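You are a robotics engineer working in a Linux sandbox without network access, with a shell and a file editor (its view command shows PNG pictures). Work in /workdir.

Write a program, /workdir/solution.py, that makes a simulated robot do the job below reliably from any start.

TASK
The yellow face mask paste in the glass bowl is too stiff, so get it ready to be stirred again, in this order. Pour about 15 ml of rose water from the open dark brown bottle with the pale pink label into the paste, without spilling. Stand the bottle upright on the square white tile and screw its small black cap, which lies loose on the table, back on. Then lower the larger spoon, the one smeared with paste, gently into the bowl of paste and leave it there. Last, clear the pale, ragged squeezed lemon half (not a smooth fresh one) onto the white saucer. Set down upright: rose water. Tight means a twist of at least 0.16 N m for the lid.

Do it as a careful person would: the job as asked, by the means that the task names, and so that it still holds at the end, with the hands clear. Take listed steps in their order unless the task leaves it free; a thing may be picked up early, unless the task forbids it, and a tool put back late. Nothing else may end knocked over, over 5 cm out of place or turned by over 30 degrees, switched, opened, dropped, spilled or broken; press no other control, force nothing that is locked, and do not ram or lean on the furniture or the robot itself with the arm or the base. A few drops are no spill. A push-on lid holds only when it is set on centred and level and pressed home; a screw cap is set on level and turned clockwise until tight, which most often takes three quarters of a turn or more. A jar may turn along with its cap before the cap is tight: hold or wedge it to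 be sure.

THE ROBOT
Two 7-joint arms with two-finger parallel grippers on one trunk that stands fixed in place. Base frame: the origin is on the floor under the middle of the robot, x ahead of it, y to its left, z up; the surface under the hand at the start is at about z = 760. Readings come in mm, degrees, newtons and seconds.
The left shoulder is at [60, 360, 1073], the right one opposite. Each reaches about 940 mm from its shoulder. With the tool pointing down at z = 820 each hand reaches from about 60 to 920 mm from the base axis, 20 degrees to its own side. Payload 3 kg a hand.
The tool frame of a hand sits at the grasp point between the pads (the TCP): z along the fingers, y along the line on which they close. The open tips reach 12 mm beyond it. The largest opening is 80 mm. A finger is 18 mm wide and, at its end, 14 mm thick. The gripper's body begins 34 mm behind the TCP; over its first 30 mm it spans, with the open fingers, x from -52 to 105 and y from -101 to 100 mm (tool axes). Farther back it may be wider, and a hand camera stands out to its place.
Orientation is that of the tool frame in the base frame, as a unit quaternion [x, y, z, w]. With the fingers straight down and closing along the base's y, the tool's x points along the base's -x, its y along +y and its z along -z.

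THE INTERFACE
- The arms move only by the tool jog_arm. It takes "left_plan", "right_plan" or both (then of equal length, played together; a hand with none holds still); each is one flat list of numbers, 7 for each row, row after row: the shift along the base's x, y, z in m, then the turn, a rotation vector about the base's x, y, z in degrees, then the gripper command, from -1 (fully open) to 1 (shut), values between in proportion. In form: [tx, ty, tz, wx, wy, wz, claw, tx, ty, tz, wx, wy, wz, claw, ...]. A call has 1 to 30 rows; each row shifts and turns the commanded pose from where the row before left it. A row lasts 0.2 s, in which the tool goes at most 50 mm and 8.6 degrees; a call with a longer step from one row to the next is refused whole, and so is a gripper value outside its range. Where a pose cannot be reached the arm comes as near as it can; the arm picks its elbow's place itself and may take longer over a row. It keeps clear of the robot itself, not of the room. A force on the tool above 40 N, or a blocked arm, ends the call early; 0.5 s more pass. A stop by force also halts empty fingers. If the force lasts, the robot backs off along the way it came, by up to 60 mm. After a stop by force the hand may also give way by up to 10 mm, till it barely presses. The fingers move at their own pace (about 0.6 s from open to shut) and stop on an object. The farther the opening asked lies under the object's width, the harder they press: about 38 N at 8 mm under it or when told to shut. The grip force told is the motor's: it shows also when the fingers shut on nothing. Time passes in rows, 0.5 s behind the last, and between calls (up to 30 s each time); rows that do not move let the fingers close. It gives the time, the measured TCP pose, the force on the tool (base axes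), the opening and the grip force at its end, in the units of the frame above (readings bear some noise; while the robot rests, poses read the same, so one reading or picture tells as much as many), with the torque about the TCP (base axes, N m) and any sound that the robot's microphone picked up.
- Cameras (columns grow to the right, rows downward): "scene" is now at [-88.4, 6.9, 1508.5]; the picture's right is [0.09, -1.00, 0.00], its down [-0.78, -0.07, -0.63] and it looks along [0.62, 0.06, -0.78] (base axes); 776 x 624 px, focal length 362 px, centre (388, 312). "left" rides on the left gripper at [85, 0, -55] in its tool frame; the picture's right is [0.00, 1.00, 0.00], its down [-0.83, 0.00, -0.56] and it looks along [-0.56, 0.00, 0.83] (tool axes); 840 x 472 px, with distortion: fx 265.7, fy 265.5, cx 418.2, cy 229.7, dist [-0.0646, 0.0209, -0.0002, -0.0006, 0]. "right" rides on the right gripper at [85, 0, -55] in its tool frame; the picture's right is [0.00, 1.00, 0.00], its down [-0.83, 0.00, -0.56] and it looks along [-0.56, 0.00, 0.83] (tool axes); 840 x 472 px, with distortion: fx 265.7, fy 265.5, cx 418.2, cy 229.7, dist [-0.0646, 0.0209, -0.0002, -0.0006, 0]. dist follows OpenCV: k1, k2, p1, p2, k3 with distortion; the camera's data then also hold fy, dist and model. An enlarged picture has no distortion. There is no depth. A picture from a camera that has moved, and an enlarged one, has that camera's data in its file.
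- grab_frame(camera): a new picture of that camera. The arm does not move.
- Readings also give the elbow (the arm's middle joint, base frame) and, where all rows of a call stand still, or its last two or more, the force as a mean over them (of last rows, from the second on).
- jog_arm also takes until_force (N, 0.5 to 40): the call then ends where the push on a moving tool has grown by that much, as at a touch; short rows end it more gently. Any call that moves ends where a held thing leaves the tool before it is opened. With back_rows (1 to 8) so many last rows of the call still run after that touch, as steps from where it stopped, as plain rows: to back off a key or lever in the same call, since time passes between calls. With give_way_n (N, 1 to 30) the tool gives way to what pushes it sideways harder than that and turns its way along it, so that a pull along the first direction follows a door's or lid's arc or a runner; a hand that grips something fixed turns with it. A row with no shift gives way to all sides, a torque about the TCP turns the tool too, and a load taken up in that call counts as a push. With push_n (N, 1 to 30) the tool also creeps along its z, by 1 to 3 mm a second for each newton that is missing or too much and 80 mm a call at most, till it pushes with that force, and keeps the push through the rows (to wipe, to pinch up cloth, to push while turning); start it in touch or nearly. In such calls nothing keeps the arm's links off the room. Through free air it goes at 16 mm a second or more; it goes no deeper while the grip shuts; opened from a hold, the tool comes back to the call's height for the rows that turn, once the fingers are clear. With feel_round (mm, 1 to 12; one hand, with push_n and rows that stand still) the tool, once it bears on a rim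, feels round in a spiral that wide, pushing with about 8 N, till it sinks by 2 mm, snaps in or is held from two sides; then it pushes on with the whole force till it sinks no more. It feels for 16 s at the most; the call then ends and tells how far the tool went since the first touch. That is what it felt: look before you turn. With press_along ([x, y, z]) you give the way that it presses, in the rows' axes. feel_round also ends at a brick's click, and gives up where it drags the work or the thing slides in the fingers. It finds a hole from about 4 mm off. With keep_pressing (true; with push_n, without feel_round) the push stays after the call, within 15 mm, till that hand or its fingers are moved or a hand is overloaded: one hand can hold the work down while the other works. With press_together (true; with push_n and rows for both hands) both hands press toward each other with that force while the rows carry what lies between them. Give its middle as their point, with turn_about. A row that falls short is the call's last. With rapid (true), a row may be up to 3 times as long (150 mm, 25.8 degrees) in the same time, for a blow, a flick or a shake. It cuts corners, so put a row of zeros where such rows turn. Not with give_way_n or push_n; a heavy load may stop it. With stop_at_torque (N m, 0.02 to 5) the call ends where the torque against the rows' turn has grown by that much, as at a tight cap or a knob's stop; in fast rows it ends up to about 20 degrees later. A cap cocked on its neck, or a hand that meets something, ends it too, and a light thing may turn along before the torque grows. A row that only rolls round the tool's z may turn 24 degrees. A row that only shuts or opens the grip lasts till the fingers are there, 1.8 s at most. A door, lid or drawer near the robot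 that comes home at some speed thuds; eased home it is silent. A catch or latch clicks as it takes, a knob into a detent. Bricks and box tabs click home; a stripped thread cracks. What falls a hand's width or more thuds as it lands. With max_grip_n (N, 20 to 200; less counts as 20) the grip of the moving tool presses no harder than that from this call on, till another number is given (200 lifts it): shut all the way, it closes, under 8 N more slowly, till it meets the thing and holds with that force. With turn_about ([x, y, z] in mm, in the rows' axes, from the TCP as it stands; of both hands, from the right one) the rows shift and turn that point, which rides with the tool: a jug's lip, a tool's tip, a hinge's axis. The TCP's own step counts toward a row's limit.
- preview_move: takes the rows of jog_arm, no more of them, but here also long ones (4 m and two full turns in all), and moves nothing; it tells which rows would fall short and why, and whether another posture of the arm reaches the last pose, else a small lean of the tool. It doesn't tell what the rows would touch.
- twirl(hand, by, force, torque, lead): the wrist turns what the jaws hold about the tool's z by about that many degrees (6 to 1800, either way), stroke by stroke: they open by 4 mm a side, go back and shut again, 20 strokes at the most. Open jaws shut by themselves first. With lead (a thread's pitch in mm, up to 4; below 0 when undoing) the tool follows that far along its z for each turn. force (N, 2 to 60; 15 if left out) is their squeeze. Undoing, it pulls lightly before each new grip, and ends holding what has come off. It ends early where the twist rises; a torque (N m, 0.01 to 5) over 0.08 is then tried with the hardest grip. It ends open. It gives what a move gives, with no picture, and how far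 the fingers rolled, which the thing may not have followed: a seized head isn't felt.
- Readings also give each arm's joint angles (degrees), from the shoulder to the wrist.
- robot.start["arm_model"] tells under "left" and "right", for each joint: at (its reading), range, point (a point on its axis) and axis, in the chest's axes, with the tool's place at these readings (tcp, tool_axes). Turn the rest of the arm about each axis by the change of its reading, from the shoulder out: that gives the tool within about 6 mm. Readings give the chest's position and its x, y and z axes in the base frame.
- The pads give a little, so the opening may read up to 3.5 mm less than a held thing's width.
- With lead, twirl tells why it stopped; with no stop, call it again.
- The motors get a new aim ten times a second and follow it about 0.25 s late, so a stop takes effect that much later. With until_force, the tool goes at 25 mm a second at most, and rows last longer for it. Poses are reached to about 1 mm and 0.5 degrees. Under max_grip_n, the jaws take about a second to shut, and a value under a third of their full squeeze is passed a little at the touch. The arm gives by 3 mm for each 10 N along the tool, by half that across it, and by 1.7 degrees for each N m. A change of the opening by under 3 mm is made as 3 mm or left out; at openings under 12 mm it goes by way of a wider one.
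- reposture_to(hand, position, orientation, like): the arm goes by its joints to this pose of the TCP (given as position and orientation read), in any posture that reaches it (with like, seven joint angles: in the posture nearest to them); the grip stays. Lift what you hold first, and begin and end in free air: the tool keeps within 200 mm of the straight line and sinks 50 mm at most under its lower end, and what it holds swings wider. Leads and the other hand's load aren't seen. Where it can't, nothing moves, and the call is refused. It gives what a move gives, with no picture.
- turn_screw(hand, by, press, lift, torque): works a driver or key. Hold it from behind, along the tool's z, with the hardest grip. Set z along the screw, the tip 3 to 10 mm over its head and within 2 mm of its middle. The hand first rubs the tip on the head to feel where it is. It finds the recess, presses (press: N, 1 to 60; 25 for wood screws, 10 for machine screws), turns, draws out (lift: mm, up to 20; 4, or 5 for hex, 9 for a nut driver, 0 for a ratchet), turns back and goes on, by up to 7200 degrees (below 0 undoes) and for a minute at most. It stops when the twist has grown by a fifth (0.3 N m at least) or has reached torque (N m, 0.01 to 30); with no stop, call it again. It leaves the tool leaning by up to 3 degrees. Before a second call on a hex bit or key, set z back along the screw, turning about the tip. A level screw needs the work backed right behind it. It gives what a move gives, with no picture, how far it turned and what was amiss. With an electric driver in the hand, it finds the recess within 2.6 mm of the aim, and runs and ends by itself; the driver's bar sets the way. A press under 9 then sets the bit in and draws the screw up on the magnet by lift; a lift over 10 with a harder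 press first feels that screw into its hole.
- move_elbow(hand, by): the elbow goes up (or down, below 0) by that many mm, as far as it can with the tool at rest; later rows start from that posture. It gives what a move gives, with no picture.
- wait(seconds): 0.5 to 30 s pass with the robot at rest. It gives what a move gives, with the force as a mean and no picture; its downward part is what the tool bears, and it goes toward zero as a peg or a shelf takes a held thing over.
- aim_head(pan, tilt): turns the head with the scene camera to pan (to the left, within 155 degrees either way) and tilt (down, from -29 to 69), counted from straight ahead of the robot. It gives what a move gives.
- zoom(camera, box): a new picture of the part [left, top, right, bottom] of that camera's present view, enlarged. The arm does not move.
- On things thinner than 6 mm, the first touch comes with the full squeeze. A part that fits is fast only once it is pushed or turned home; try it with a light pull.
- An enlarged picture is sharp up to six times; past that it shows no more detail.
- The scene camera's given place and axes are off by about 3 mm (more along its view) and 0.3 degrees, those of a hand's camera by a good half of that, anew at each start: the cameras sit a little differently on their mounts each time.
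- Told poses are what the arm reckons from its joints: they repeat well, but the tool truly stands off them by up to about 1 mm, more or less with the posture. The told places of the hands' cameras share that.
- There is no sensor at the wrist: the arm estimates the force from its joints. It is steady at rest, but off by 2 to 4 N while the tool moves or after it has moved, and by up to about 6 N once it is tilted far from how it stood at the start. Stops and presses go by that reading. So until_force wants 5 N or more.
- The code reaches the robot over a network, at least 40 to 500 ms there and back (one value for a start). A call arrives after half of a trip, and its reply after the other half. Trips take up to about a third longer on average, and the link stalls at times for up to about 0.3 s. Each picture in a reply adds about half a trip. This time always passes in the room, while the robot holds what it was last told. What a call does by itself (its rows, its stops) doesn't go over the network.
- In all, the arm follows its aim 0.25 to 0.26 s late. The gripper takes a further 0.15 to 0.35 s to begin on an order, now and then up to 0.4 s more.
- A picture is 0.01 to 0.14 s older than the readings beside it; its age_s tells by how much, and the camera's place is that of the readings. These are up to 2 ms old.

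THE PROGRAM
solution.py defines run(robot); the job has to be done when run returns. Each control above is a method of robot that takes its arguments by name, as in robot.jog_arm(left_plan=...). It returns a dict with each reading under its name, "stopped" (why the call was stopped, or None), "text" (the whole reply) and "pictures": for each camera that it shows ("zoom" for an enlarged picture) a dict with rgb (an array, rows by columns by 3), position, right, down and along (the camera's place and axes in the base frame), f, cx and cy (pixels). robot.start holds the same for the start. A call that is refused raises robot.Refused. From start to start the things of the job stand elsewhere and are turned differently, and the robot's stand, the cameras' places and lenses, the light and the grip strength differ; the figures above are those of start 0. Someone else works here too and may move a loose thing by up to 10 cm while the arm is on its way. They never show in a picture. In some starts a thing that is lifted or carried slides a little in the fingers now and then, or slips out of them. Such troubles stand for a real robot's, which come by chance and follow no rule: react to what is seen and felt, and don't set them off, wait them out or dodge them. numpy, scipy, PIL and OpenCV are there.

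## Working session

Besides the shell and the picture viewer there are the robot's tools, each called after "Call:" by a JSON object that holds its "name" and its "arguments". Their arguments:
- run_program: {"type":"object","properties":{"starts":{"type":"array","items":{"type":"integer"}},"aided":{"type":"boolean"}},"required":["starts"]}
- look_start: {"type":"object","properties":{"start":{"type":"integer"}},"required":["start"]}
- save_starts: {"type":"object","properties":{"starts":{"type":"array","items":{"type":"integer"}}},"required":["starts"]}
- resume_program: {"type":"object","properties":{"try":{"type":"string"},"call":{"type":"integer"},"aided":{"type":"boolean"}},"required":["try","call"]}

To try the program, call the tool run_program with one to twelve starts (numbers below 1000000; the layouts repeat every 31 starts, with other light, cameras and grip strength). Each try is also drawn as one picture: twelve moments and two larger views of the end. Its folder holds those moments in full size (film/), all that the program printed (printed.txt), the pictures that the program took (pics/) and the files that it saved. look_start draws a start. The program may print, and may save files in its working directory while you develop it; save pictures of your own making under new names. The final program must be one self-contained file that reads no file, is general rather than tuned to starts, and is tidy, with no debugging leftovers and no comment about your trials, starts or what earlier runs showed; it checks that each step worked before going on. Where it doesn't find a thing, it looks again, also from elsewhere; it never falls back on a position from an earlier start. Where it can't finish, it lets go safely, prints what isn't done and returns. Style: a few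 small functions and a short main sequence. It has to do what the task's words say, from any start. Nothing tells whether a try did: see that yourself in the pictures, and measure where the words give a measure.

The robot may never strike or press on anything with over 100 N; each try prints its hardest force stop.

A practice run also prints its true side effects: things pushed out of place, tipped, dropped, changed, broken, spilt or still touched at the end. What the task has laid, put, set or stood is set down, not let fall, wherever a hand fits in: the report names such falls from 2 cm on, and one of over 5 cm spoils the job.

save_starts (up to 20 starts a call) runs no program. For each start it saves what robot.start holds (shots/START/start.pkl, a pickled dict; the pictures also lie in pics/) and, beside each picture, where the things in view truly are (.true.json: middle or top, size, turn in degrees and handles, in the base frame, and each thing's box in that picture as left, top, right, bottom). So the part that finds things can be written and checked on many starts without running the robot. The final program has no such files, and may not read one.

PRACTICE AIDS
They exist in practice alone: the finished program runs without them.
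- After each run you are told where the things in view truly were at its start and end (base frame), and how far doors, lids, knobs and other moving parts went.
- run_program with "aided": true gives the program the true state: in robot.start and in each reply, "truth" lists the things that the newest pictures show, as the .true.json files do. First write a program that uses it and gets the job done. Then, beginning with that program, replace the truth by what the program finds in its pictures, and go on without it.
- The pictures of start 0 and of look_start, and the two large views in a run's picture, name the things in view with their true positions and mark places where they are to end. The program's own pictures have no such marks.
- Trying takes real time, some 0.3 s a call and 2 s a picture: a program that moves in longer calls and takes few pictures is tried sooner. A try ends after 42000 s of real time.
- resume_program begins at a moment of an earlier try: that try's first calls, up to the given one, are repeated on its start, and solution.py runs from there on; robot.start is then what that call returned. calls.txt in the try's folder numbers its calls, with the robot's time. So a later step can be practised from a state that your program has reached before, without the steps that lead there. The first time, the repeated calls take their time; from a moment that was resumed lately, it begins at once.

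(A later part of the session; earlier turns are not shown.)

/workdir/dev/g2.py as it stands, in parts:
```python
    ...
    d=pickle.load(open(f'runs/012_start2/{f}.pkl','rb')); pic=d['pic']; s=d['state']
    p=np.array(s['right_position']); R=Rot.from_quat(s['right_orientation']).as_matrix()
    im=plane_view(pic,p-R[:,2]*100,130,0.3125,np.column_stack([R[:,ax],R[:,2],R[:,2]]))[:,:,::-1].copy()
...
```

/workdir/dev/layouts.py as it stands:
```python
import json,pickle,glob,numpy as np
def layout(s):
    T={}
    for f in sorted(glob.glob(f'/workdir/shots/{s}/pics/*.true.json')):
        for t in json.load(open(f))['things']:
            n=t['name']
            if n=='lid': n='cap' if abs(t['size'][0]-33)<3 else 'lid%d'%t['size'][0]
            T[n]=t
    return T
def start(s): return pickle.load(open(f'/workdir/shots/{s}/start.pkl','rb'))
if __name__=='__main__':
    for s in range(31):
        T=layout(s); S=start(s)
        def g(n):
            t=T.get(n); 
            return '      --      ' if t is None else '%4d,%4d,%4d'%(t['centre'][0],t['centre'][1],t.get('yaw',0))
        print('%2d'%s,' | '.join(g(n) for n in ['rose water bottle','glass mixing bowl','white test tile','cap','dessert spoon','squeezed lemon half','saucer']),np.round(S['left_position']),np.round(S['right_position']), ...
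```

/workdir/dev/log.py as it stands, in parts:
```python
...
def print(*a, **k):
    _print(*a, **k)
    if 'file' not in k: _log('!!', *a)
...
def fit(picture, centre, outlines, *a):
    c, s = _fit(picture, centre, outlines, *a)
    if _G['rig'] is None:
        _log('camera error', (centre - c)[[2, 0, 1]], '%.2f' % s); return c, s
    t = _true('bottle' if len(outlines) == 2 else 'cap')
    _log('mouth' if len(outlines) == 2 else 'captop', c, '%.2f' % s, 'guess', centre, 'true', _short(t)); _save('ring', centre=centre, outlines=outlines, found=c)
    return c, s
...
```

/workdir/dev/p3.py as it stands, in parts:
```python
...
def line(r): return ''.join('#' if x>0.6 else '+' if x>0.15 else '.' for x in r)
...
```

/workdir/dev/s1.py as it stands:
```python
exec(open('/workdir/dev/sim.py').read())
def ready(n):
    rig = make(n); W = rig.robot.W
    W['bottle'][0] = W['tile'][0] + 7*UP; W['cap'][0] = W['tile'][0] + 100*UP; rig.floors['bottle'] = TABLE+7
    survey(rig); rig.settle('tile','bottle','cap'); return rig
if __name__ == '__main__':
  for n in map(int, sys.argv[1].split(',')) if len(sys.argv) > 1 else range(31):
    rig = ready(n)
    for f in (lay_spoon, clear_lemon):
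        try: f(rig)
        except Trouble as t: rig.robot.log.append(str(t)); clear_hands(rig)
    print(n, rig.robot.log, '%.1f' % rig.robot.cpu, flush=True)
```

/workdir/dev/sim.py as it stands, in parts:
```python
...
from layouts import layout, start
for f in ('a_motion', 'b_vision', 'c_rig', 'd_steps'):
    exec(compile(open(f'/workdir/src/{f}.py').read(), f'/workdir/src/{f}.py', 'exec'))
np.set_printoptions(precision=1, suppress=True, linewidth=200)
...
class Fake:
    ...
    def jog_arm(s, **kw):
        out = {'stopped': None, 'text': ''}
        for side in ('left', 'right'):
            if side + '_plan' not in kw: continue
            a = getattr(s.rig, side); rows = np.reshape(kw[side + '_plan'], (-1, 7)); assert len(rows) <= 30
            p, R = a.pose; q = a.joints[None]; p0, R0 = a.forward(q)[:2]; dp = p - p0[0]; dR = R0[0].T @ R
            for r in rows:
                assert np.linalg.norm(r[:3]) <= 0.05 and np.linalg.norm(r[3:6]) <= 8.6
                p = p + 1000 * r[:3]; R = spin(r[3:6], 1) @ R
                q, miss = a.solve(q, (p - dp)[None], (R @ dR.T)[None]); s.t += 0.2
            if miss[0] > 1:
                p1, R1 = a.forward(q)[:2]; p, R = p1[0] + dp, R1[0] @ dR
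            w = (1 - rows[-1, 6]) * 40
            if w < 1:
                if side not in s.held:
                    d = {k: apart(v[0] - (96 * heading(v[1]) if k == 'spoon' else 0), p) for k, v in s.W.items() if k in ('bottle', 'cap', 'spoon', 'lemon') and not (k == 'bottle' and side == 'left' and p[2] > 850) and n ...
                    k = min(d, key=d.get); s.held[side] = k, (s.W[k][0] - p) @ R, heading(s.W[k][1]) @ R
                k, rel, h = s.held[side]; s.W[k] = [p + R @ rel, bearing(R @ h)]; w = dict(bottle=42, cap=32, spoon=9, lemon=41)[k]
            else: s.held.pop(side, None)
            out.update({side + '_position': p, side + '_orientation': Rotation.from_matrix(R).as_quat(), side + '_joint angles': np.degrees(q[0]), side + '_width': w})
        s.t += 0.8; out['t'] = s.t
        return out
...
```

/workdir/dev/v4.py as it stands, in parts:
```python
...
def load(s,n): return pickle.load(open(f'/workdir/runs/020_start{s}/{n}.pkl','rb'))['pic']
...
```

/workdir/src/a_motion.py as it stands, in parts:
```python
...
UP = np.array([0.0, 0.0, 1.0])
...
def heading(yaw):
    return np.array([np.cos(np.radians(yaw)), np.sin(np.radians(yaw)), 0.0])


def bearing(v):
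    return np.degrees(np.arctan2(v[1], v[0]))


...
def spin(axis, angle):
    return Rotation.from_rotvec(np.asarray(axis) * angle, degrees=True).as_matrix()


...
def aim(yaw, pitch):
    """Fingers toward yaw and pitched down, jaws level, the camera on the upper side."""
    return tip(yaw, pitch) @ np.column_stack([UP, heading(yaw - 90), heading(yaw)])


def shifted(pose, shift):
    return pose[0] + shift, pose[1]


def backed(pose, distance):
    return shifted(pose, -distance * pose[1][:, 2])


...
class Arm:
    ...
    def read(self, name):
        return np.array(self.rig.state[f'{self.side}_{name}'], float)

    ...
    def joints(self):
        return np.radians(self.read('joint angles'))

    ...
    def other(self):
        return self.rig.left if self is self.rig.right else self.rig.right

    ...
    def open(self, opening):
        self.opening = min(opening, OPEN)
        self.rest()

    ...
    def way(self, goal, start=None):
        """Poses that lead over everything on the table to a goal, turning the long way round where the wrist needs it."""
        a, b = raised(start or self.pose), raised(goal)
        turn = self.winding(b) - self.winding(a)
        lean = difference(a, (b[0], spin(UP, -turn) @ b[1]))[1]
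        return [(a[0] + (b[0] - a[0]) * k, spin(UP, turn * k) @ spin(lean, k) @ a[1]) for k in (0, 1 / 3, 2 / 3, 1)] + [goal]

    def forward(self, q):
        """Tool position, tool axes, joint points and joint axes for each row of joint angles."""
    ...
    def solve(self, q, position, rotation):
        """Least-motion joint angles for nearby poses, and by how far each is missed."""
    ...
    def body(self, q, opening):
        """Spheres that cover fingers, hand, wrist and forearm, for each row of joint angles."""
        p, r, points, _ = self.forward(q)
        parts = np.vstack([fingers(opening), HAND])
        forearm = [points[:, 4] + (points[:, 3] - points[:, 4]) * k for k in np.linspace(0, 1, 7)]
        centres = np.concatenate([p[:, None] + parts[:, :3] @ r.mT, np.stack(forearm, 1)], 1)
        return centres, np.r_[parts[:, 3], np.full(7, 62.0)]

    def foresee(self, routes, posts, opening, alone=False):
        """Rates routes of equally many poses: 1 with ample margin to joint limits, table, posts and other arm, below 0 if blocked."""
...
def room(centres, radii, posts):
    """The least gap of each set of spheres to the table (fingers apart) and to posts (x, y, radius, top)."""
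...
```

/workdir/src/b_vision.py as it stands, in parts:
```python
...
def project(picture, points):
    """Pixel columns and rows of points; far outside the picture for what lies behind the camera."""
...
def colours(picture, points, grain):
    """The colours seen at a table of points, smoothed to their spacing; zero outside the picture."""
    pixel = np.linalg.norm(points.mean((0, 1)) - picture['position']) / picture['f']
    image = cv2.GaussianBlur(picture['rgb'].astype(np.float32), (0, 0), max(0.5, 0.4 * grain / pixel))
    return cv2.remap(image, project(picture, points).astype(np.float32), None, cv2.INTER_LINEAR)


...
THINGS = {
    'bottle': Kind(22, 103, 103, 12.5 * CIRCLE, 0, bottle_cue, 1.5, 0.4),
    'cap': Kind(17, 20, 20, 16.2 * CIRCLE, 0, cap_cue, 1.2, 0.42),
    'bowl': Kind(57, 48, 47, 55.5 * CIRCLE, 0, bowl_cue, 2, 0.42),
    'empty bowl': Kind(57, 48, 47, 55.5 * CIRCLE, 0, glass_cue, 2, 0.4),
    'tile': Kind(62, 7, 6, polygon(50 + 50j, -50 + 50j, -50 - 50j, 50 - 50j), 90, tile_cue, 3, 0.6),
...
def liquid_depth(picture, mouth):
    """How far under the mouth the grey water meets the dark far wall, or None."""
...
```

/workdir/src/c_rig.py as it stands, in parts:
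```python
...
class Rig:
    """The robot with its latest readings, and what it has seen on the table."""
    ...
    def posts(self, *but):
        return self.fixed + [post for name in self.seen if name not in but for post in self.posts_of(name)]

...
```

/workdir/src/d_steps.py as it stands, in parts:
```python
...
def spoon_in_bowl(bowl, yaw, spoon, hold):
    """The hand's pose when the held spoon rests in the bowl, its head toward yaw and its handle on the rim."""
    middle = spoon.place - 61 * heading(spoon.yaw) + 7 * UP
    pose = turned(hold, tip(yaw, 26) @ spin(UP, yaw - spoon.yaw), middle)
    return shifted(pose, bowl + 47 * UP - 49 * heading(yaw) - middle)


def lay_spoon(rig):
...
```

```bash
cd /workdir && cat >> dev/sim.py <<'EOF'
def why(arm, route, posts, opening):
    q = arm.joints[None]; p, r = arm.forward(q)[:2]
    others, their = arm.other.body(arm.other.joints[None], arm.other.width); worst = (9,)
    for i, pose in enumerate(arm.way(route[0]) + route[1:]):
        shift = pose[0] - p; turn = Rotation.from_matrix(pose[1] @ r.mT).as_rotvec()
        count = int(max(np.linalg.norm(shift) / 50, np.linalg.norm(turn) / 0.25)) + 1
        for _ in range(count):
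            p, r = p + shift / count, Rotation.from_rotvec(turn / count).as_matrix() @ r
            q, miss = arm.solve(q, p, r); c, rad = arm.body(q, opening)
            free = np.minimum(q - arm.limits[:, 0], arm.limits[:, 1] - q)[0]
            gaps = np.linalg.norm(c[:, :, None] - others, axis=3) - their - rad[:, None]
            terms = {'j%d' % (free.argmin() + 1): np.degrees(free.min()) / 20, 'stretch': np.degrees(q[0, 3] - 0.7) / 20, 'miss': 1.5 - miss[0] / 2, 'room': room(c, rad, posts)[0] / 20, 'other': gaps.min() / 10}
            k = min(terms, key=terms.get)
            if terms[k] < worst[0]: worst = (round(float(terms[k]), 2), k, i - 4, np.degrees(q[0]).round(), p[0].round())
        if worst[0] < -0.3: break
    return worst
EOF
cat > dev/s2.py <<'EOF'
__name__='x'; exec(open('/workdir/dev/s1.py').read())
def ch(self, options, posts, opening):
    for o in options[:48:5]: print(o.arm.side, why(o.arm, o.route, posts, opening))
    raise SystemExit
Rig.choose = ch
rig = ready(int(sys.argv[1])); print(rig.robot.W['spoon'], np.degrees(rig.left.limits).T, np.degrees(rig.left.joints)); lay_spoon(rig)
EOF
python dev/s2.py 1; python dev/s2.py 4
```

```text
[array([531.6, 193.7, 760. ]), 167.0] [[-164.  -99. -164.    6. -164.  -33. -209.]
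 [ 164.   99.  164.  174.  164.  179.  119.]] [  7.  -39.8 -16.9 146.5 -11.3  72.4 -27.7]
left (-0.32, 'stretch', 6, array([35., 66., -5., 34., -4., 67., 34.]), array([787., -79., 960.]))
left (-10.54, 'miss', 5, array([  19.,   61.,   17.,   39.,   -9.,   83., -115.]), array([774.,  -6., 960.]))
left (-0.32, 'stretch', 6, array([ 24.,  67.,  10.,  34.,  -0.,  67., -33.]), array([803., -50., 960.]))
left (-141.03, 'miss', 6, array([ 52.,  58., -11.,  48.,  -3.,  76., -59.]), array([ 820., -112.,  960.]))
left (-4.21, 'miss', 5, array([ 30.,  76., -37.,  14.,  36., 100.,  -2.]), array([766.,  24., 960.]))
left (-6.34, 'miss', 5, array([24., 49.,  1., 45.,  7., 79., 38.]), array([760.,   7., 960.]))
left (-115.21, 'miss', 6, array([  27.,   69.,   14.,   25.,  -19.,   83., -133.]), array([796., -58., 960.]))
left (-103.21, 'miss', 5, array([27., 60.,  0., 38.,  0., 93.,  3.]), array([760.,   2., 960.]))
left (-147.92, 'miss', 6, array([ 46.,  62., -22.,  45.,  23.,  74., -41.]), array([816., -72., 960.]))
left (-168.53, 'miss', 6, array([ 47.,  67., -30.,  35.,  21.,  86.,  96.]), array([811., -75., 960.]))
[array([473.4, 260.9, 760. ]), -128.0] [[-164.  -99. -164.    6. -164.  -33. -209.]
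 [ 164.   99.  164.  174.  164.  179.  119.]] [ -1.5 -38.5  -9.8 146.7  -6.5  71.4 -32.1]
left (-90.83, 'miss', 8, array([ 21.,  64.,   5.,  40., -15.,  55.,  39.]), array([869., -62., 880.]))
left (-100.41, 'miss', 6, array([   7.,   53.,   31.,   41.,  -10.,   81., -133.]), array([821., -79., 960.]))
left (-86.45, 'miss', 8, array([ 12.,  64.,  18.,  41., -12.,  53., -22.]), array([ 830., -129.,  880.]))
left (-171.89, 'miss', 6, array([ 38.,  70., -20.,  23.,  11.,  95., -62.]), array([792., -95., 960.]))
left (-126.01, 'miss', 6, array([ 28.,  69., -15.,  22.,  29.,  94.,  69.]), array([790.,  -9., 960.]))
left (-48.29, 'miss', 6, array([21., 52.,  7., 42., -2., 72., 62.]), array([799., -58., 960.]))
left (-25.36, 'miss', 6, array([  21.,   55.,   16.,   48.,  -16.,   68., -143.]), array([784., -62., 960.]))
left (-123.63, 'miss', 6, array([ 32.,  72.,  10.,  18., -12.,  97.,   1.]), array([799., -66., 960.]))
left (-124.89, 'miss', 6, array([ 40.,  62., -27.,  40.,  27.,  78., -37.]), array([788., -55., 960.]))
left (-118.74, 'miss', 6, array([ 30.,  81., -32.,  12.,  33.,  97., 119.]), array([792., -70., 960.]))
```

```bash
cd /workdir && cat > dev/s3.py <<'EOF'
__name__='x'; exec(open('/workdir/dev/s1.py').read())
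for n in range(31):
    rig = ready(n); sight = rig.seen['spoon']; bowl = rig.seen['bowl'].place; out = []
    for arm in (rig.left, rig.right):
        keys, takes, lays = [], [], []
        for pitch, flip in product((45, 60, 80, 100, 120, 135), (0, 180)):
            hold = sight.place - 96 * heading(sight.yaw) + 15 * UP, aim(sight.yaw, pitch) @ spin(UP, flip)
            keys.append((pitch, flip)); takes.append([backed(hold, 110), shifted(hold, 40 * UP), hold])
            for yaw in range(-180, 180, 15):
                pose = spoon_in_bowl(bowl, yaw, sight, hold)
                lays.append([shifted(pose, 70*UP), pose, backed(pose, 75)])
        a = arm.foresee(takes, rig.posts('spoon'), 36, alone=True); b = arm.foresee(lays, rig.posts('spoon'), 26, alone=True).reshape(len(keys), -1)
        c = np.minimum(a, b.max(1)); i = c.argmax()
        out.append('%s best %s %.2f (take %.2f lay %.2f yaw %d) maxtake %.2f maxlay %.2f' % (arm.side, keys[i], max(c[i], -9), max(a[i], -9), max(b[i].max(), -9), -180 + 15 * b[i].argmax(), max(a.max(), -9), max(b.max(), -9)))
    print(n, ' | '.join(out), flush=True)
EOF
time python dev/s3.py
```

```text
0 left best (45, 0) -0.36 (take -0.36 lay 0.96 yaw -15) maxtake 1.00 maxlay 0.97 | right best (120, 180) 0.27 (take 1.00 lay 0.27 yaw -180) maxtake 1.00 maxlay 1.00
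1 left best (60, 0) 0.53 (take 1.00 lay 0.53 yaw -30) maxtake 1.00 maxlay 0.97 | right best (100, 180) 0.39 (take 1.00 lay 0.39 yaw -150) maxtake 1.00 maxlay 0.99
2 left best (60, 0) 0.14 (take 0.14 lay 0.78 yaw -30) maxtake 1.00 maxlay 0.97 | right best (60, 0) 0.99 (take 1.00 lay 0.99 yaw 0) maxtake 1.00 maxlay 0.99
3 left best (120, 180) 0.05 (take 1.00 lay 0.05 yaw 105) maxtake 1.00 maxlay 0.99 | right best (80, 0) 1.00 (take 1.00 lay 1.00 yaw -75) maxtake 1.00 maxlay 1.00
4 left best (60, 0) 0.99 (take 1.00 lay 0.99 yaw -15) maxtake 1.00 maxlay 0.99 | right best (120, 180) 0.27 (take 1.00 lay 0.27 yaw -75) maxtake 1.00 maxlay 1.00
5 left best (60, 0) 0.99 (take 1.00 lay 0.99 yaw 0) maxtake 1.00 maxlay 0.99 | right best (135, 180) -3.66 (take -3.66 lay -0.68 yaw -105) maxtake -3.66 maxlay 0.99
6 left best (60, 0) 0.99 (take 1.00 lay 0.99 yaw 0) maxtake 1.00 maxlay 0.99 | right best (100, 180) 1.00 (take 1.00 lay 1.00 yaw -180) maxtake 1.00 maxlay 1.00
7 left best (60, 180) -9.00 (take 0.37 lay -9.00 yaw -30) maxtake 1.00 maxlay 0.97 | right best (60, 0) 0.99 (take 1.00 lay 0.99 yaw 15) maxtake 1.00 maxlay 0.99
8 left best (60, 0) 0.99 (take 1.00 lay 0.99 yaw -15) maxtake 1.00 maxlay 0.99 | right best (60, 0) 0.99 (take 1.00 lay 0.99 yaw 0) maxtake 1.00 maxlay 0.99
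9 left best (45, 0) 0.79 (take 1.00 lay 0.79 yaw -30) maxtake 1.00 maxlay 0.81 | right best (120, 180) 0.00 (take 1.00 lay 0.00 yaw 165) maxtake 1.00 maxlay 0.99
10 left best (60, 0) 0.39 (take 0.65 lay 0.39 yaw -45) maxtake 1.00 maxlay 0.97 | right best (80, 0) 1.00 (take 1.00 lay 1.00 yaw -180) maxtake 1.00 maxlay 1.00
11 left best (45, 0) 0.96 (take 0.96 lay 0.97 yaw -15) maxtake 1.00 maxlay 0.97 | right best (100, 180) 0.81 (take 0.81 lay 1.00 yaw -180) maxtake 1.00 maxlay 1.00
12 left best (45, 0) 0.97 (take 1.00 lay 0.97 yaw -30) maxtake 1.00 maxlay 0.97 | right best (60, 0) 0.99 (take 1.00 lay 0.99 yaw -30) maxtake 1.00 maxlay 0.99
13 left best (80, 180) 1.00 (take 1.00 lay 1.00 yaw -180) maxtake 1.00 maxlay 1.00 | right best (135, 180) -0.93 (take -0.93 lay -0.68 yaw -180) maxtake -0.93 maxlay 1.00
14 left best (80, 0) 1.00 (take 1.00 lay 1.00 yaw -180) maxtake 1.00 maxlay 1.00 | right best (80, 0) 1.00 (take 1.00 lay 1.00 yaw -180) maxtake 1.00 maxlay 1.00
15 left best (60, 0) -0.21 (take -0.21 lay 0.69 yaw -30) maxtake 0.85 maxlay 0.97 | right best (100, 180) 0.68 (take 0.68 lay 0.72 yaw -150) maxtake 1.00 maxlay 0.99
16 left best (45, 0) 0.97 (take 1.00 lay 0.97 yaw 0) maxtake 1.00 maxlay 0.99 | right best (60, 0) 0.99 (take 1.00 lay 0.99 yaw 0) maxtake 1.00 maxlay 0.99
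17 left best (45, 0) 0.64 (take 0.64 lay 0.97 yaw -15) maxtake 0.68 maxlay 0.99 | right best (60, 0) 0.83 (take 0.83 lay 0.99 yaw 0) maxtake 1.00 maxlay 0.99
18 left best (135, 0) -9.00 (take -2.61 lay -9.00 yaw 105) maxtake 1.00 maxlay 0.99 | right best (80, 0) 1.00 (take 1.00 lay 1.00 yaw -180) maxtake 1.00 maxlay 1.00
19 left best (60, 0) 0.99 (take 1.00 lay 0.99 yaw 0) maxtake 1.00 maxlay 0.99 | right best (100, 180) 1.00 (take 1.00 lay 1.00 yaw -180) maxtake 1.00 maxlay 1.00
20 left best (60, 0) 0.99 (take 1.00 lay 0.99 yaw -30) maxtake 1.00 maxlay 0.99 | right best (80, 0) 1.00 (take 1.00 lay 1.00 yaw -105) maxtake 1.00 maxlay 1.00
21 left best (100, 180) 0.39 (take 0.39 lay 1.00 yaw -180) maxtake 1.00 maxlay 1.00 | right best (80, 0) 1.00 (take 1.00 lay 1.00 yaw -180) maxtake 1.00 maxlay 1.00
22 left best (80, 0) 1.00 (take 1.00 lay 1.00 yaw -135) maxtake 1.00 maxlay 1.00 | right best (80, 0) 1.00 (take 1.00 lay 1.00 yaw -180) maxtake 1.00 maxlay 1.00
23 left best (45, 180) -9.00 (take -9.00 lay -6.96 yaw -15) maxtake 1.00 maxlay -6.96 | right best (45, 0) 0.97 (take 1.00 lay 0.97 yaw 0) maxtake 1.00 maxlay 0.97
24 left best (45, 180) -9.00 (take -2.61 lay -9.00 yaw 0) maxtake 1.00 maxlay -9.00 | right best (60, 0) 0.99 (take 1.00 lay 0.99 yaw -30) maxtake 1.00 maxlay 0.99
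25 left best (60, 0) 0.99 (take 1.00 lay 0.99 yaw -30) maxtake 1.00 maxlay 0.99 | right best (80, 0) 1.00 (take 1.00 lay 1.00 yaw -180) maxtake 1.00 maxlay 1.00
26 left best (45, 0) 0.97 (take 1.00 lay 0.97 yaw -30) maxtake 1.00 maxlay 0.99 | right best (135, 180) -9.00 (take 1.00 lay -9.00 yaw -180) maxtake 1.00 maxlay 0.97
27 left best (60, 0) 0.46 (take 0.46 lay 0.99 yaw -30) maxtake 1.00 maxlay 0.99 | right best (80, 0) 1.00 (take 1.00 lay 1.00 yaw -180) maxtake 1.00 maxlay 1.00
28 left best (45, 0) -2.55 (take 1.00 lay -2.55 yaw -45) maxtake 1.00 maxlay -2.55 | right best (100, 180) 1.00 (take 1.00 lay 1.00 yaw -180) maxtake 1.00 maxlay 1.00
29 left best (120, 180) -0.10 (take 1.00 lay -0.10 yaw 105) maxtake 1.00 maxlay 0.99 | right best (80, 0) 1.00 (take 1.00 lay 1.00 yaw -180) maxtake 1.00 maxlay 1.00
30 left best (60, 0) 0.99 (take 1.00 lay 0.99 yaw -15) maxtake 1.00 maxlay 0.99 | right best (100, 180) 1.00 (take 1.00 lay 1.00 yaw -180) maxtake 1.00 maxlay 1.00
real	0m47.226s
user	0m43.424s
sys	0m3.752s
```

```bash
cd /workdir && grep -E "DEPTH|ANGLE|in hand right rose" runs/022_start34/log.txt | cut -c1-140 | head -40; cat > dev/d1.py <<'EOF'
import pickle,glob,sys,cv2,numpy as np
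fs=sorted(glob.glob(sys.argv[1]+'/*_depth.pkl'))
ims=[]
for f in fs:
    p=pickle.load(open(f,'rb'))['pic']['rgb']; im=cv2.resize(p,(300,300)); im=((im/255.)**0.6*255).astype(np.uint8)
    cv2.putText(im,f.split('/')[-1][:3],(5,20),0,0.7,(255,0,0),2); ims.append(im)
while len(ims)%5: ims.append(0*ims[0])
cv2.imwrite('m1.png',np.vstack([np.hstack(ims[i:i+5]) for i in range(0,len(ims),5)])[...,::-1])
EOF
python dev/d1.py runs/022_start34
```

```text
  27.9 #26    in hand right rose water bottle [ 1.8  0.3 -1.5] tilt 0 pitch 21.8 w 42.2
  31.0 #30 DEPTH 50.7
  47.2 #42    in hand right rose water bottle [ 1.8 -0.1  0.9] tilt 77 pitch 98.6 w 41.4
  56.5 #44 tilt_bottle ANGLE 76.6 mouth [ 49.8   0.9 -20.2]
  58.0 #47 DEPTH 52.46
  80.1 #61 tilt_bottle ANGLE 76.6 mouth [ 50.3   0.2 -18.7]
  81.7 #64 DEPTH 55.13
 103.9 #78 tilt_bottle ANGLE 78.6 mouth [ 50.2   0.7 -18.6]
 105.4 #81 DEPTH 57.78
 129.5 #95 tilt_bottle ANGLE 80.6 mouth [ 49.7   0.3 -18.5]
 131.0 #98 DEPTH 67.94
 153.3 #112 tilt_bottle ANGLE 82.6 mouth [ 49.6   0.4 -18.8]
 154.8 #115 DEPTH 70.93
 177.2 #129 tilt_bottle ANGLE 82.6 mouth [ 50.1   0.6 -18.9]
 178.7 #132 DEPTH 74.11
 201.6 #146 tilt_bottle ANGLE 85.6 mouth [ 49.9   0.7 -18.8]
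 203.1 #149 DEPTH 78.45
 226.8 #165 tilt_bottle ANGLE 88.6 mouth [ 50.2   0.6 -19. ]
 228.3 #168 DEPTH 83.72
 251.7 #182 tilt_bottle ANGLE 91.6 mouth [ 50.1   0.7 -18.9]
 253.2 #185 DEPTH 100.99
 325.8 #241    in hand right rose water bottle [ 2.4  0.5 -1.3] tilt 0 pitch 22.2 w 42.4
```

View /workdir/m1.png

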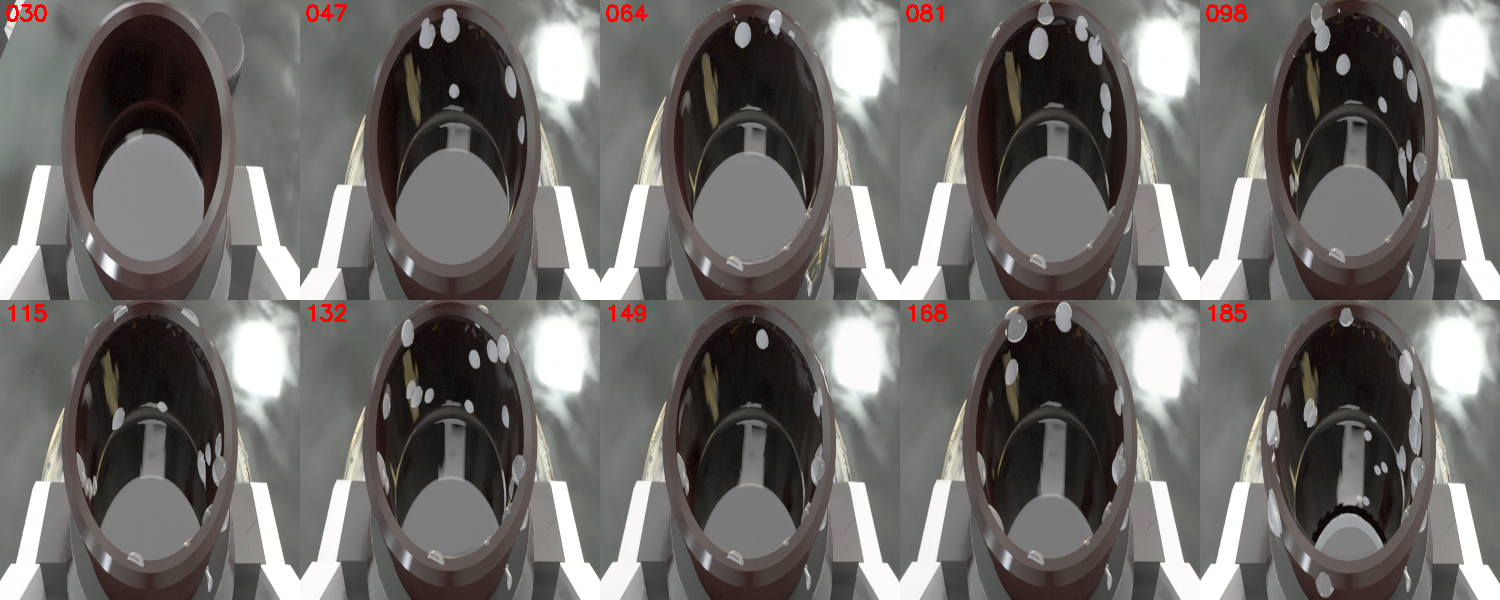

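```bash
cd /workdir && cat > dev/d2.py <<'EOF'
import pickle,glob,sys
for f in ('a_motion','b_vision'): exec(open(f'/workdir/src/{f}.py').read())
fs=[f for g in sys.argv[1:] for f in sorted(glob.glob(g+'/*_depth.pkl'))]
ims=[]
for f in fs:
    D=pickle.load(open(f,'rb')); p=dict(D['pic']); mouth=D['mouth']
    run=f.split('/')[-2]
    err=[np.array([float(x) for x in l.split('[')[1].split(']')[0].split()]) for l in open(f'runs/{run}/log.txt') if 'camera error' in l][1]
    p['position']=p['position']+Rotation.from_quat(D['state']['right_orientation']).as_matrix()@err
    depths=np.arange(30,102,0.2)
    rays=np.array([heading(bearing(mouth-p['position'])+a) for a in np.linspace(-60,60,121)])
    wall=colours(p,mouth+19.25*rays[:,None]-depths[:,None]*UP,0.1)
    im=np.ascontiguousarray((wall.transpose(1,0,2).clip(0,255)/255)**0.6*255).astype(np.uint8)
    d=liquid_depth(p,mouth)
    if d: cv2.line(im,(0,int((d-30)*5)),(14,int((d-30)*5)),(255,0,0),1)
    cv2.putText(im,'%s %.1f'%(f.split('/')[-1][:3],d or 0),(5,350),0,0.5,(255,255,0),1); ims.append(im)
while len(ims)%12: ims.append(0*ims[0])
cv2.imwrite('m1.png',np.vstack([np.hstack(ims[i:i+12]) for i in range(0,len(ims),12)])[...,::-1])
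EOF
python dev/d2.py runs/022_start34 runs/022_start32 runs/022_start33 runs/021_start3?
```

```text
Traceback (most recent call last):
  File "/workdir/dev/d2.py", line 8, in <module>
    err=[np.array([float(x) for x in l.split('[')[1].split(']')[0].split()]) for l in open(f'runs/{run}/log.txt') if 'camera error' in l][1]
        ~~~~~~~~~~~~~~~~~~~~~~~~~~~~~~~~~~~~~~~~~~~~~~~~~~~~~~~~~~~~~~~~~~~~~~~~~~~~~~~~~~~~~~~~~~~~~~~~~~~~~~~~~~~~~~~~~~~~~~~~~~~~~~~~~^^^
IndexError: list index out of range
```

View /workdir/m1.png

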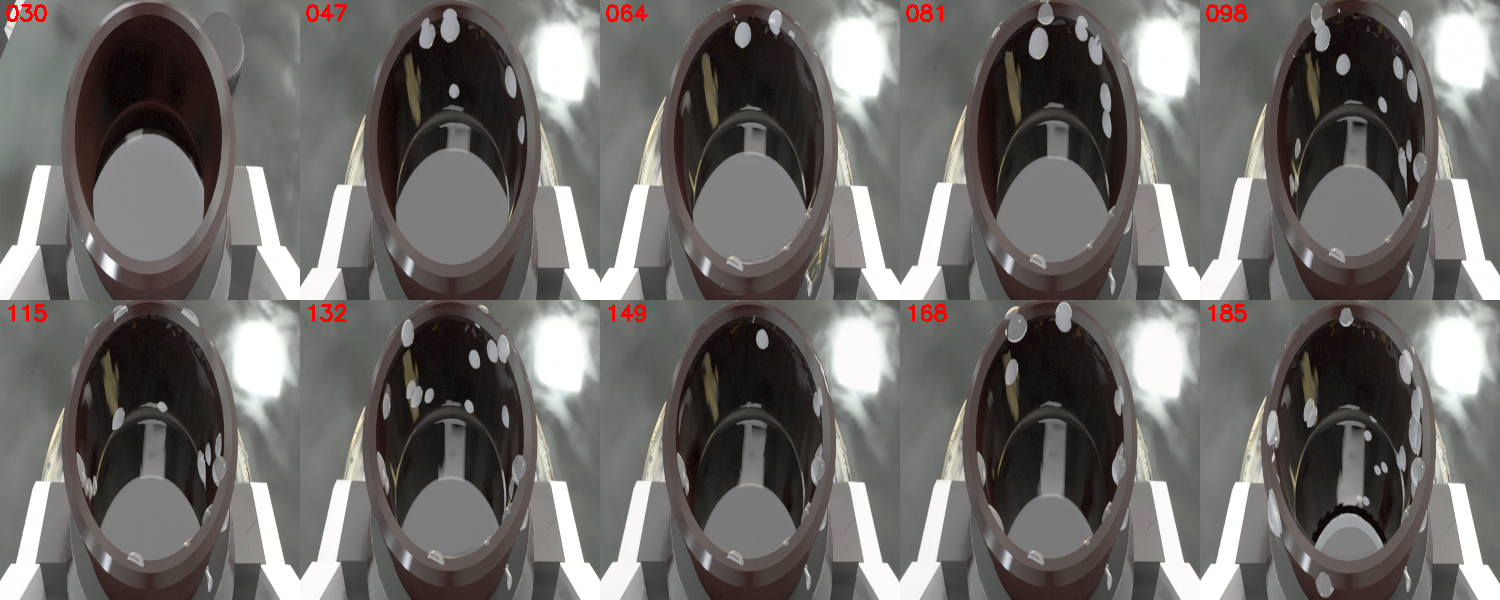

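```bash
cd /workdir && python dev/d2.py runs/022_start34 runs/022_start32 runs/022_start33
```

```text
(no output)
```

View /workdir/m1.png

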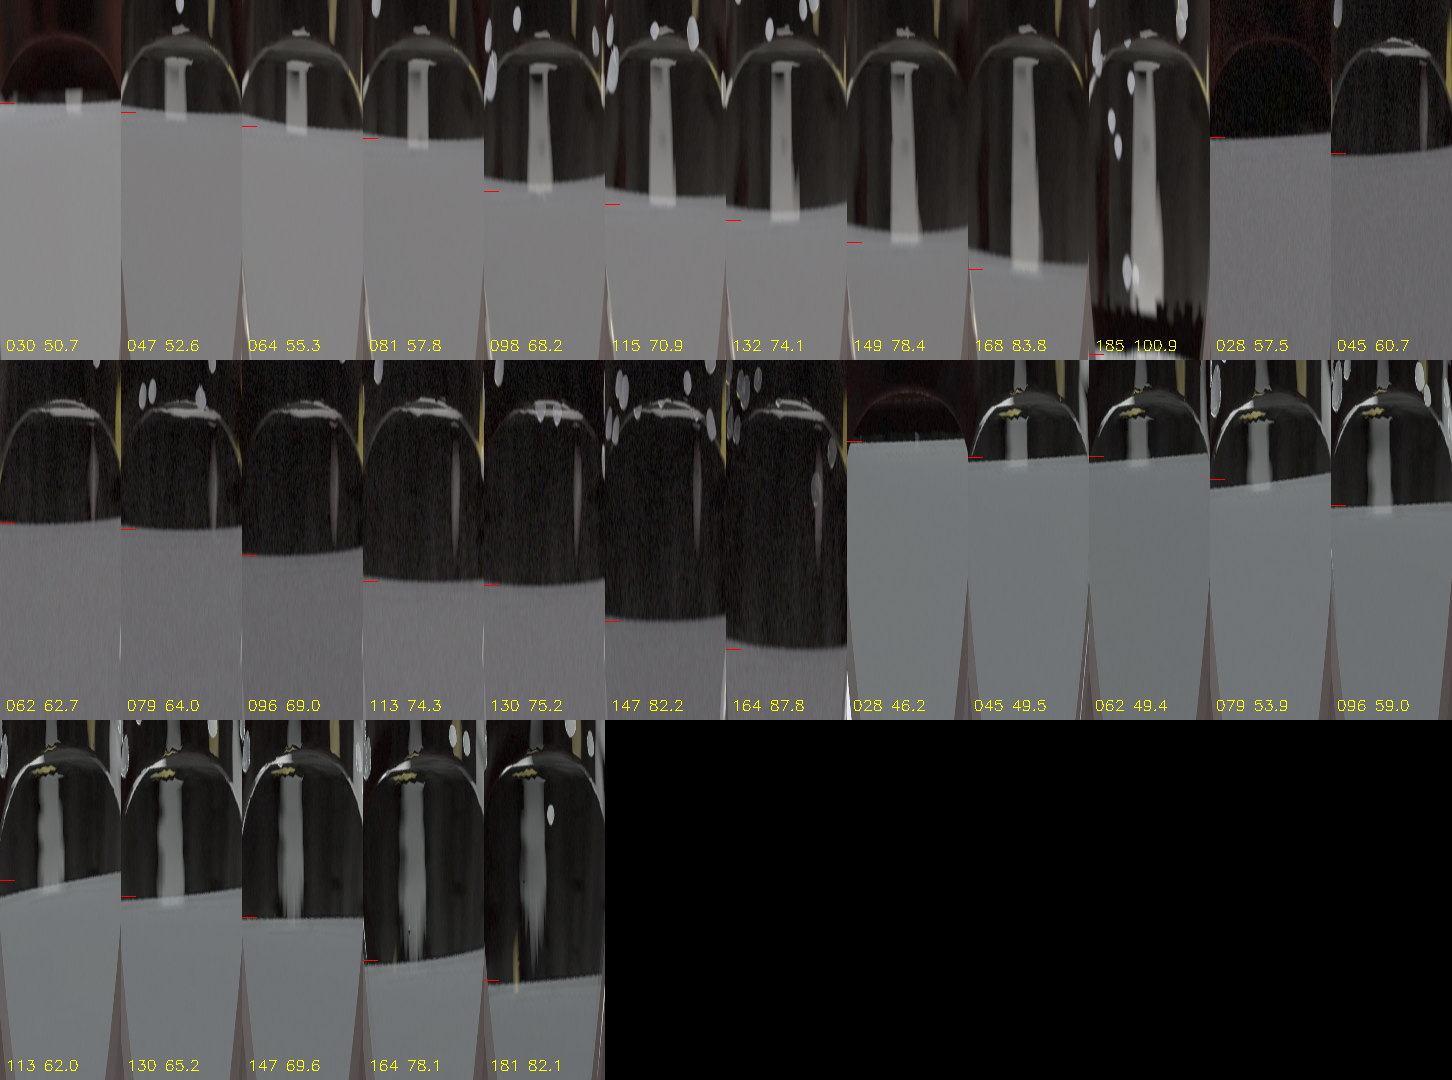

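```bash
cd /workdir && grep -n "STEP screw" runs/022_start33/log.txt | head -2; awk '/STEP screw/{c++} c==1' runs/022_start33/log.txt | grep -v "scene reach" | cut -c1-200; grep -A8 -E "^(22[0-9]|23[0-9]) " runs/022_start33/calls.txt | head -40 | tr '\n' ';'; echo; awk '/STEP screw/{c++} c==1' runs/022_start32/log.txt | grep -v "scene reach" | cut -c1-200 | head -24;  awk '/STEP screw/{c++} c==1' runs/022_start34/log.txt | grep -v "scene reach" | cut -c1-200 | head -24
```

```text
121: 302.1 #195 ==== STEP screw the cap on
156: 406.3 #240 ==== STEP screw the cap on
 302.1 #195 ==== STEP screw the cap on
 311.1 #206 choose 26 left rating 0.86 cost 0.08 yaw -20 pitch 40 0.2s
 326.3 #208 see cap left reach 25 [389.7 -89.1] 0.70 err [-0.3  0.9] 
 328.5 #210 see cap left reach 25 [389.8 -88.7] 0.59 err [-0.2  1.3] 
 332.9 #212    in hand left cap [-4.8  0.5  4.5] tilt 0 pitch 40.0 w 31.9
 332.9 #212 shut left 31.9 26.0
 340.9 #215 choose 13 right rating 0.98 cost 0.00 yaw 80 pitch 22 0.1s
 346.6 #217 see bottle right reach 25 [ 507.7 -108.2] 0.54 err [-3.3 -5.2] 
 348.9 #219 see bottle right reach 25 [ 512.  -101.6] 0.72 err [1.  1.4] 
 351.6 #221 mouth [ 511.7 -103.5  870.7] 0.67 guess [ 511.6 -100.5  870.5] true [511.0, -103.0, 818.0] yaw 38.0 tilt 0 z [767.0, 870.0]
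 355.0 #223 shut right 41.8 26.0
 355.0 #224 mouth [ 511.6 -103.4  870.5] 0.66 guess [ 511.6 -103.6  869.8] true [511.0, -103.0, 819.0] yaw 38.0 tilt 0 z [767.0, 870.0]
 355.0 #225 choose 5 left rating 1.00 cost 0.00 yaw 238 pitch 27 0.1s
 363.7 #228 captop [ 511.7 -105.3  898.4] 0.79 guess [ 511.6 -103.4  897.5] true [512.0, -104.0, 888.0] yaw 10.0 tilt 0 z [878.0, 898.0]
 385.6 #232 captop [ 509.  -106.6  876.4] 0.82 guess [ 511.6 -103.4  879.5] true [509.0, -106.0, 867.0] yaw 10.0 tilt 1 z [856.0, 877.0]
 388.7 #233    in hand right cap [ 46.4  -1.3 -18.9] tilt 1 pitch 22.2 w 41.5
 390.3 #234 !! Trying to screw the cap on: the left hand fell short of its aim
 393.1 #236    in hand right cap [ 52.5  -2.4 -20.3] tilt 11 pitch 22.2 w 41.5
 393.1 #236 release left [489.3 -45.  903.4]
 394.6 #237    MOVED cap [510.0, -103.0, 873.0] -> [511.0, -104.0, 867.0] yaw 94.0 tilt 0 z [857.0, 877.0]
 396.3 #238 release right [ 500.7 -172.7  845.5]
220 351.6 s jog_arm;221 351.8 s zoom;222 353.2 s jog_arm;223 355.0 s jog_arm;224 355.2 s zoom;225 356.1 s preview_move;226 361.0 s jog_arm;227 363.7 s jog_arm;228 363.9 s zoom;229 365.9 s jog_arm;230 384.2 s jog_arm;231 385.6 s jog_arm;232 385.8 s zoom;233 388.7 s jog_arm;234 390.3 s jog_arm;235 391.2 s jog_arm;236 393.1 s jog_arm;237 394.6 s jog_arm;238 396.3 s jog_arm;239 401.2 s jog_arm;240 406.3 s jog_arm;241 406.5 s zoom;242 407.8 s zoom;243 408.7 s zoom;244 409.4 s zoom;245 410.2 s zoom;246 410.7 s zoom;247 411.3 s zoom;
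 303.9 #178 ==== STEP screw the cap on
 313.5 #189 choose 26 left rating 0.86 cost 0.08 yaw -20 pitch 40 0.2s
 330.6 #191 see cap left reach 25 [390.  -89.8] 0.76 err [0.  0.2] 
 333.1 #193 see cap left reach 25 [390.6 -89.6] 0.57 err [0.6 0.4] 
 337.6 #195    in hand left cap [-5.9  0.2  4.6] tilt 0 pitch 40.0 w 31.9
 337.6 #195 shut left 31.9 24.4
 345.9 #198 choose 14 right rating 1.00 cost 0.00 yaw 80 pitch 22 0.1s
 351.9 #200 see bottle right reach 25 [509.2 -90.8] 0.56 err [ 0.2 -1.8] 
 354.5 #202 see bottle right reach 25 [510.  -90.4] 0.78 err [ 1.  -1.4] 
 357.3 #204 mouth [509.4 -89.8 870. ] 0.61 guess [509.5 -89.5 869.7] true [509.0, -89.0, 818.0] yaw 132.0 tilt 0 z [767.0, 870.0]
 361.7 #206 shut right 42.2 24.4
 361.7 #207 mouth [510.4 -89.9 870.4] 0.60 guess [509.7 -90.5 870.3] true [510.0, -90.0, 819.0] yaw 131.0 tilt 0 z [767.0, 870.0]
 361.7 #208 choose 5 left rating 1.00 cost 0.00 yaw 238 pitch 27 0.1s
 370.9 #211 captop [510.2 -91.4 896.3] 0.77 guess [510.4 -89.9 897.4] true [510.0, -91.0, 887.0] yaw 9.0 tilt 0 z [877.0, 897.0]
 393.2 #215 captop [509.9 -89.6 875.9] 0.75 guess [510.4 -89.9 879.4] true [510.0, -89.0, 867.0] yaw 9.0 tilt 0 z [857.0, 877.0]
 395.7 #216    in hand right cap [ 46.5  -0.2 -18.4] tilt 0 pitch 22.1 w 42.0
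 399.4 #218    in hand left cap [-3.7  0.2  3.3] tilt 1 pitch 27.4 w 31.9
 399.4 #218 shut left 31.9 25.6
 404.1 #220    in hand right rose water bottle [2.5 0.6 0.8] tilt 0 pitch 22.1 w 42.0
 404.1 #220    in hand right cap [ 45.6  -0.2 -18. ] tilt 0 pitch 22.1 w 42.0
 404.1 #220 stroke angle 44 twist 0.12 cap [510.0, -90.0, 866.0] yaw -34.0 tilt 0 z [856.0, 876.0] bottle [511.0, -89.0, 819.0] yaw 130.0 tilt 0 z [767.0, 870.0]
 408.3 #222    in hand left cap [-3.7 -0.1  2.4] tilt 1 pitch 26.7 w 31.9
 408.3 #222 shut left 31.9 25.0
 412.5 #224    in hand right cap [ 45.6  -0.4 -17.9] tilt 1 pitch 22.2 w 42.0
 268.3 #199 ==== STEP screw the cap on
 277.3 #213 choose 26 left rating 0.86 cost 0.03 yaw -90 pitch 40 0.2s
 289.7 #215 see cap left reach 25 [390.3  12.3] 0.66 err [0.3 2.3] 
 291.6 #217 see cap left reach 25 [390.5  11.9] 0.57 err [0.5 1.9] 
 294.9 #219    in hand left cap [-3.5  0.4  6.8] tilt 0 pitch 39.8 w 31.5
 294.9 #219 shut left 31.5 26.5
 301.4 #221    in hand left cap [-6.2 -0.2  8.7] tilt 49 pitch 90.2 w 31.5
 301.4 #222 choose 12 right rating 1.00 cost 0.00 yaw 80 pitch 22 0.1s
 306.8 #224 see bottle right reach 25 [ 511.2 -208.8] 0.39 err [ -9.8 -20.8] LOW
 306.8 #225 see bottle right reach 130 [ 514.1 -210.6] 0.45 err [ -6.9 -22.6] 
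 306.8 #226 see bottle right reach 25 [ 520.4 -206.4] 0.41 err [ -0.6 -18.4] 
 309.0 #228 see bottle right reach 25 [ 522. -186.] 0.60 err [1. 2.] 
 311.1 #230 choose 12 right rating 0.98 cost 0.00 yaw 80 pitch 22 0.1s
 312.8 #232 see bottle right reach 25 [ 520.  -194.1] 0.60 err [-1.  -6.1] 
 314.6 #234 see bottle right reach 25 [ 521.9 -187.5] 0.54 err [0.9 0.5] 
 316.9 #236 mouth [ 520.7 -188.1  868.5] 0.61 guess [ 521.7 -187.2  870.4] true [521.0, -188.0, 818.0] yaw -65.0 tilt 0 z [767.0, 870.0]
 320.4 #238 shut right 42.4 25.2
 320.4 #239 mouth [ 521.1 -188.5  870.2] 0.62 guess [ 520.7 -188.6  869.3] true [521.0, -188.0, 819.0] yaw -65.0 tilt 0 z [767.0, 870.0]
 320.4 #240 choose 5 left rating 1.00 cost 0.00 yaw 238 pitch 27 0.1s
 325.8 #241    in hand right rose water bottle [ 2.4  0.5 -1.3] tilt 0 pitch 22.2 w 42.4
 325.8 #241    in hand left cap [-4.5  0.9  9.2] tilt 2 pitch 39.7 w 31.5
 328.3 #243 captop [ 520.6 -191.1  893.8] 0.73 guess [ 521.1 -188.5  897.2] true [520.0, -191.0, 884.0] yaw 80.0 tilt 2 z [873.0, 894.0]
 335.1 #245 stopped jog_arm stopped in row 3 (left hand): it sank and bears again, or is held from two sides; the commanded pose is now the measured one
 336.2 #247 captop [ 520.4 -188.7  876.3] 0.79 guess [ 521.1 -188.5  879.2] true [520.0, -189.0, 867.0] yaw 80.0 tilt 0 z [856.0, 877.0]
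```

```bash
cd /workdir && cat dev/v8.py; cat > dev/d3.py <<'EOF'
import pickle,glob,sys
for f in ('a_motion','b_vision'): exec(open(f'/workdir/src/{f}.py').read())
ims=[]
for f in sys.argv[1:]:
    D=pickle.load(open(f,'rb')); p=dict(D['pic']); im=np.ascontiguousarray(((p['rgb']/255.)**0.7*255).astype(np.uint8))
    if 'sight' in D:
        k=THINGS[D['name']]; s=D['sight']
        if k.outline is not None:
            o=k.outline*np.exp(1j*np.radians(s[1]))
            for x,y in project(p,np.c_[o.real,o.imag,0*o.real+k.level]+s[0])[::6]: cv2.circle(im,(int(x),int(y)),1,(255,0,0),-1)
        else: cv2.circle(im,tuple(project(p,s[0]+16*UP).astype(int).tolist()),4,(255,0,0),-1)
    s=420/max(im.shape[:2]); im=cv2.resize(im,None,fx=s,fy=s,interpolation=cv2.INTER_AREA); c=np.zeros((420,420,3),np.uint8); c[:im.shape[0],:im.shape[1]]=im[:420,:420]
    cv2.putText(c,'/'.join(f.split('/')[-2:])[4:-4]+(' %.2f'%D['sight'][2] if 'sight' in D else ''),(3,15),0,0.5,(255,255,0),1); ims.append(c)
n=min(4,len(ims))
while len(ims)%n: ims.append(0*ims[0])
cv2.imwrite('m1.png',np.vstack([np.hstack(ims[i:i+n]) for i in range(0,len(ims),n)])[...,::-1])
EOF
python dev/d3.py runs/022_start34/{224,228,232,234}_bottle_right.pkl runs/022_start33/{217,219}_bottle_right.pkl runs/022_start32/{200,018}_bottle_right.pkl
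```

```text
# re-run the detector on saved close looks:  v8.py name glob...
exec(open('/workdir/dev/off.py').read()); exec(open('/workdir/src/b_vision.py').read())
import pickle,glob
N={'bottle': 'rose water bottle', 'bowl': 'glass mixing bowl', 'tile': 'white test tile', 'spoon': 'dessert spoon','lemon': 'squeezed lemon half', 'saucer': 'saucer', 'cap': 'cap', 'empty bowl': 'empty glass bowl'}
name=sys.argv[1]; R={}
for g in sys.argv[2:]:
  for f in sorted(glob.glob(f'/workdir/runs/{g}/*_{name}_*.pkl')):
    d=pickle.load(open(f,'rb'))
    if d.get('name')!=name or d['reach']>30 or N[name] not in d['truth']: continue
    t=d['truth'][N[name]]; true=np.array(t['centre'],float)+(61*heading(t['yaw']) if name=='spoon' else 0)
    s=detect(d['pic'],name,d['centre'],25)
    R.setdefault((f.split('/')[-2],f.split('_')[-1][:-4]),[]).append('%s:%s%.0f/%.2f'%(f.split('/')[-1][:3],'' if apart(d['centre'],true)<25 else 'X',apart(s.place,true),s.score))
for k,v in R.items(): print(*k,' '.join(v[:12]))
```

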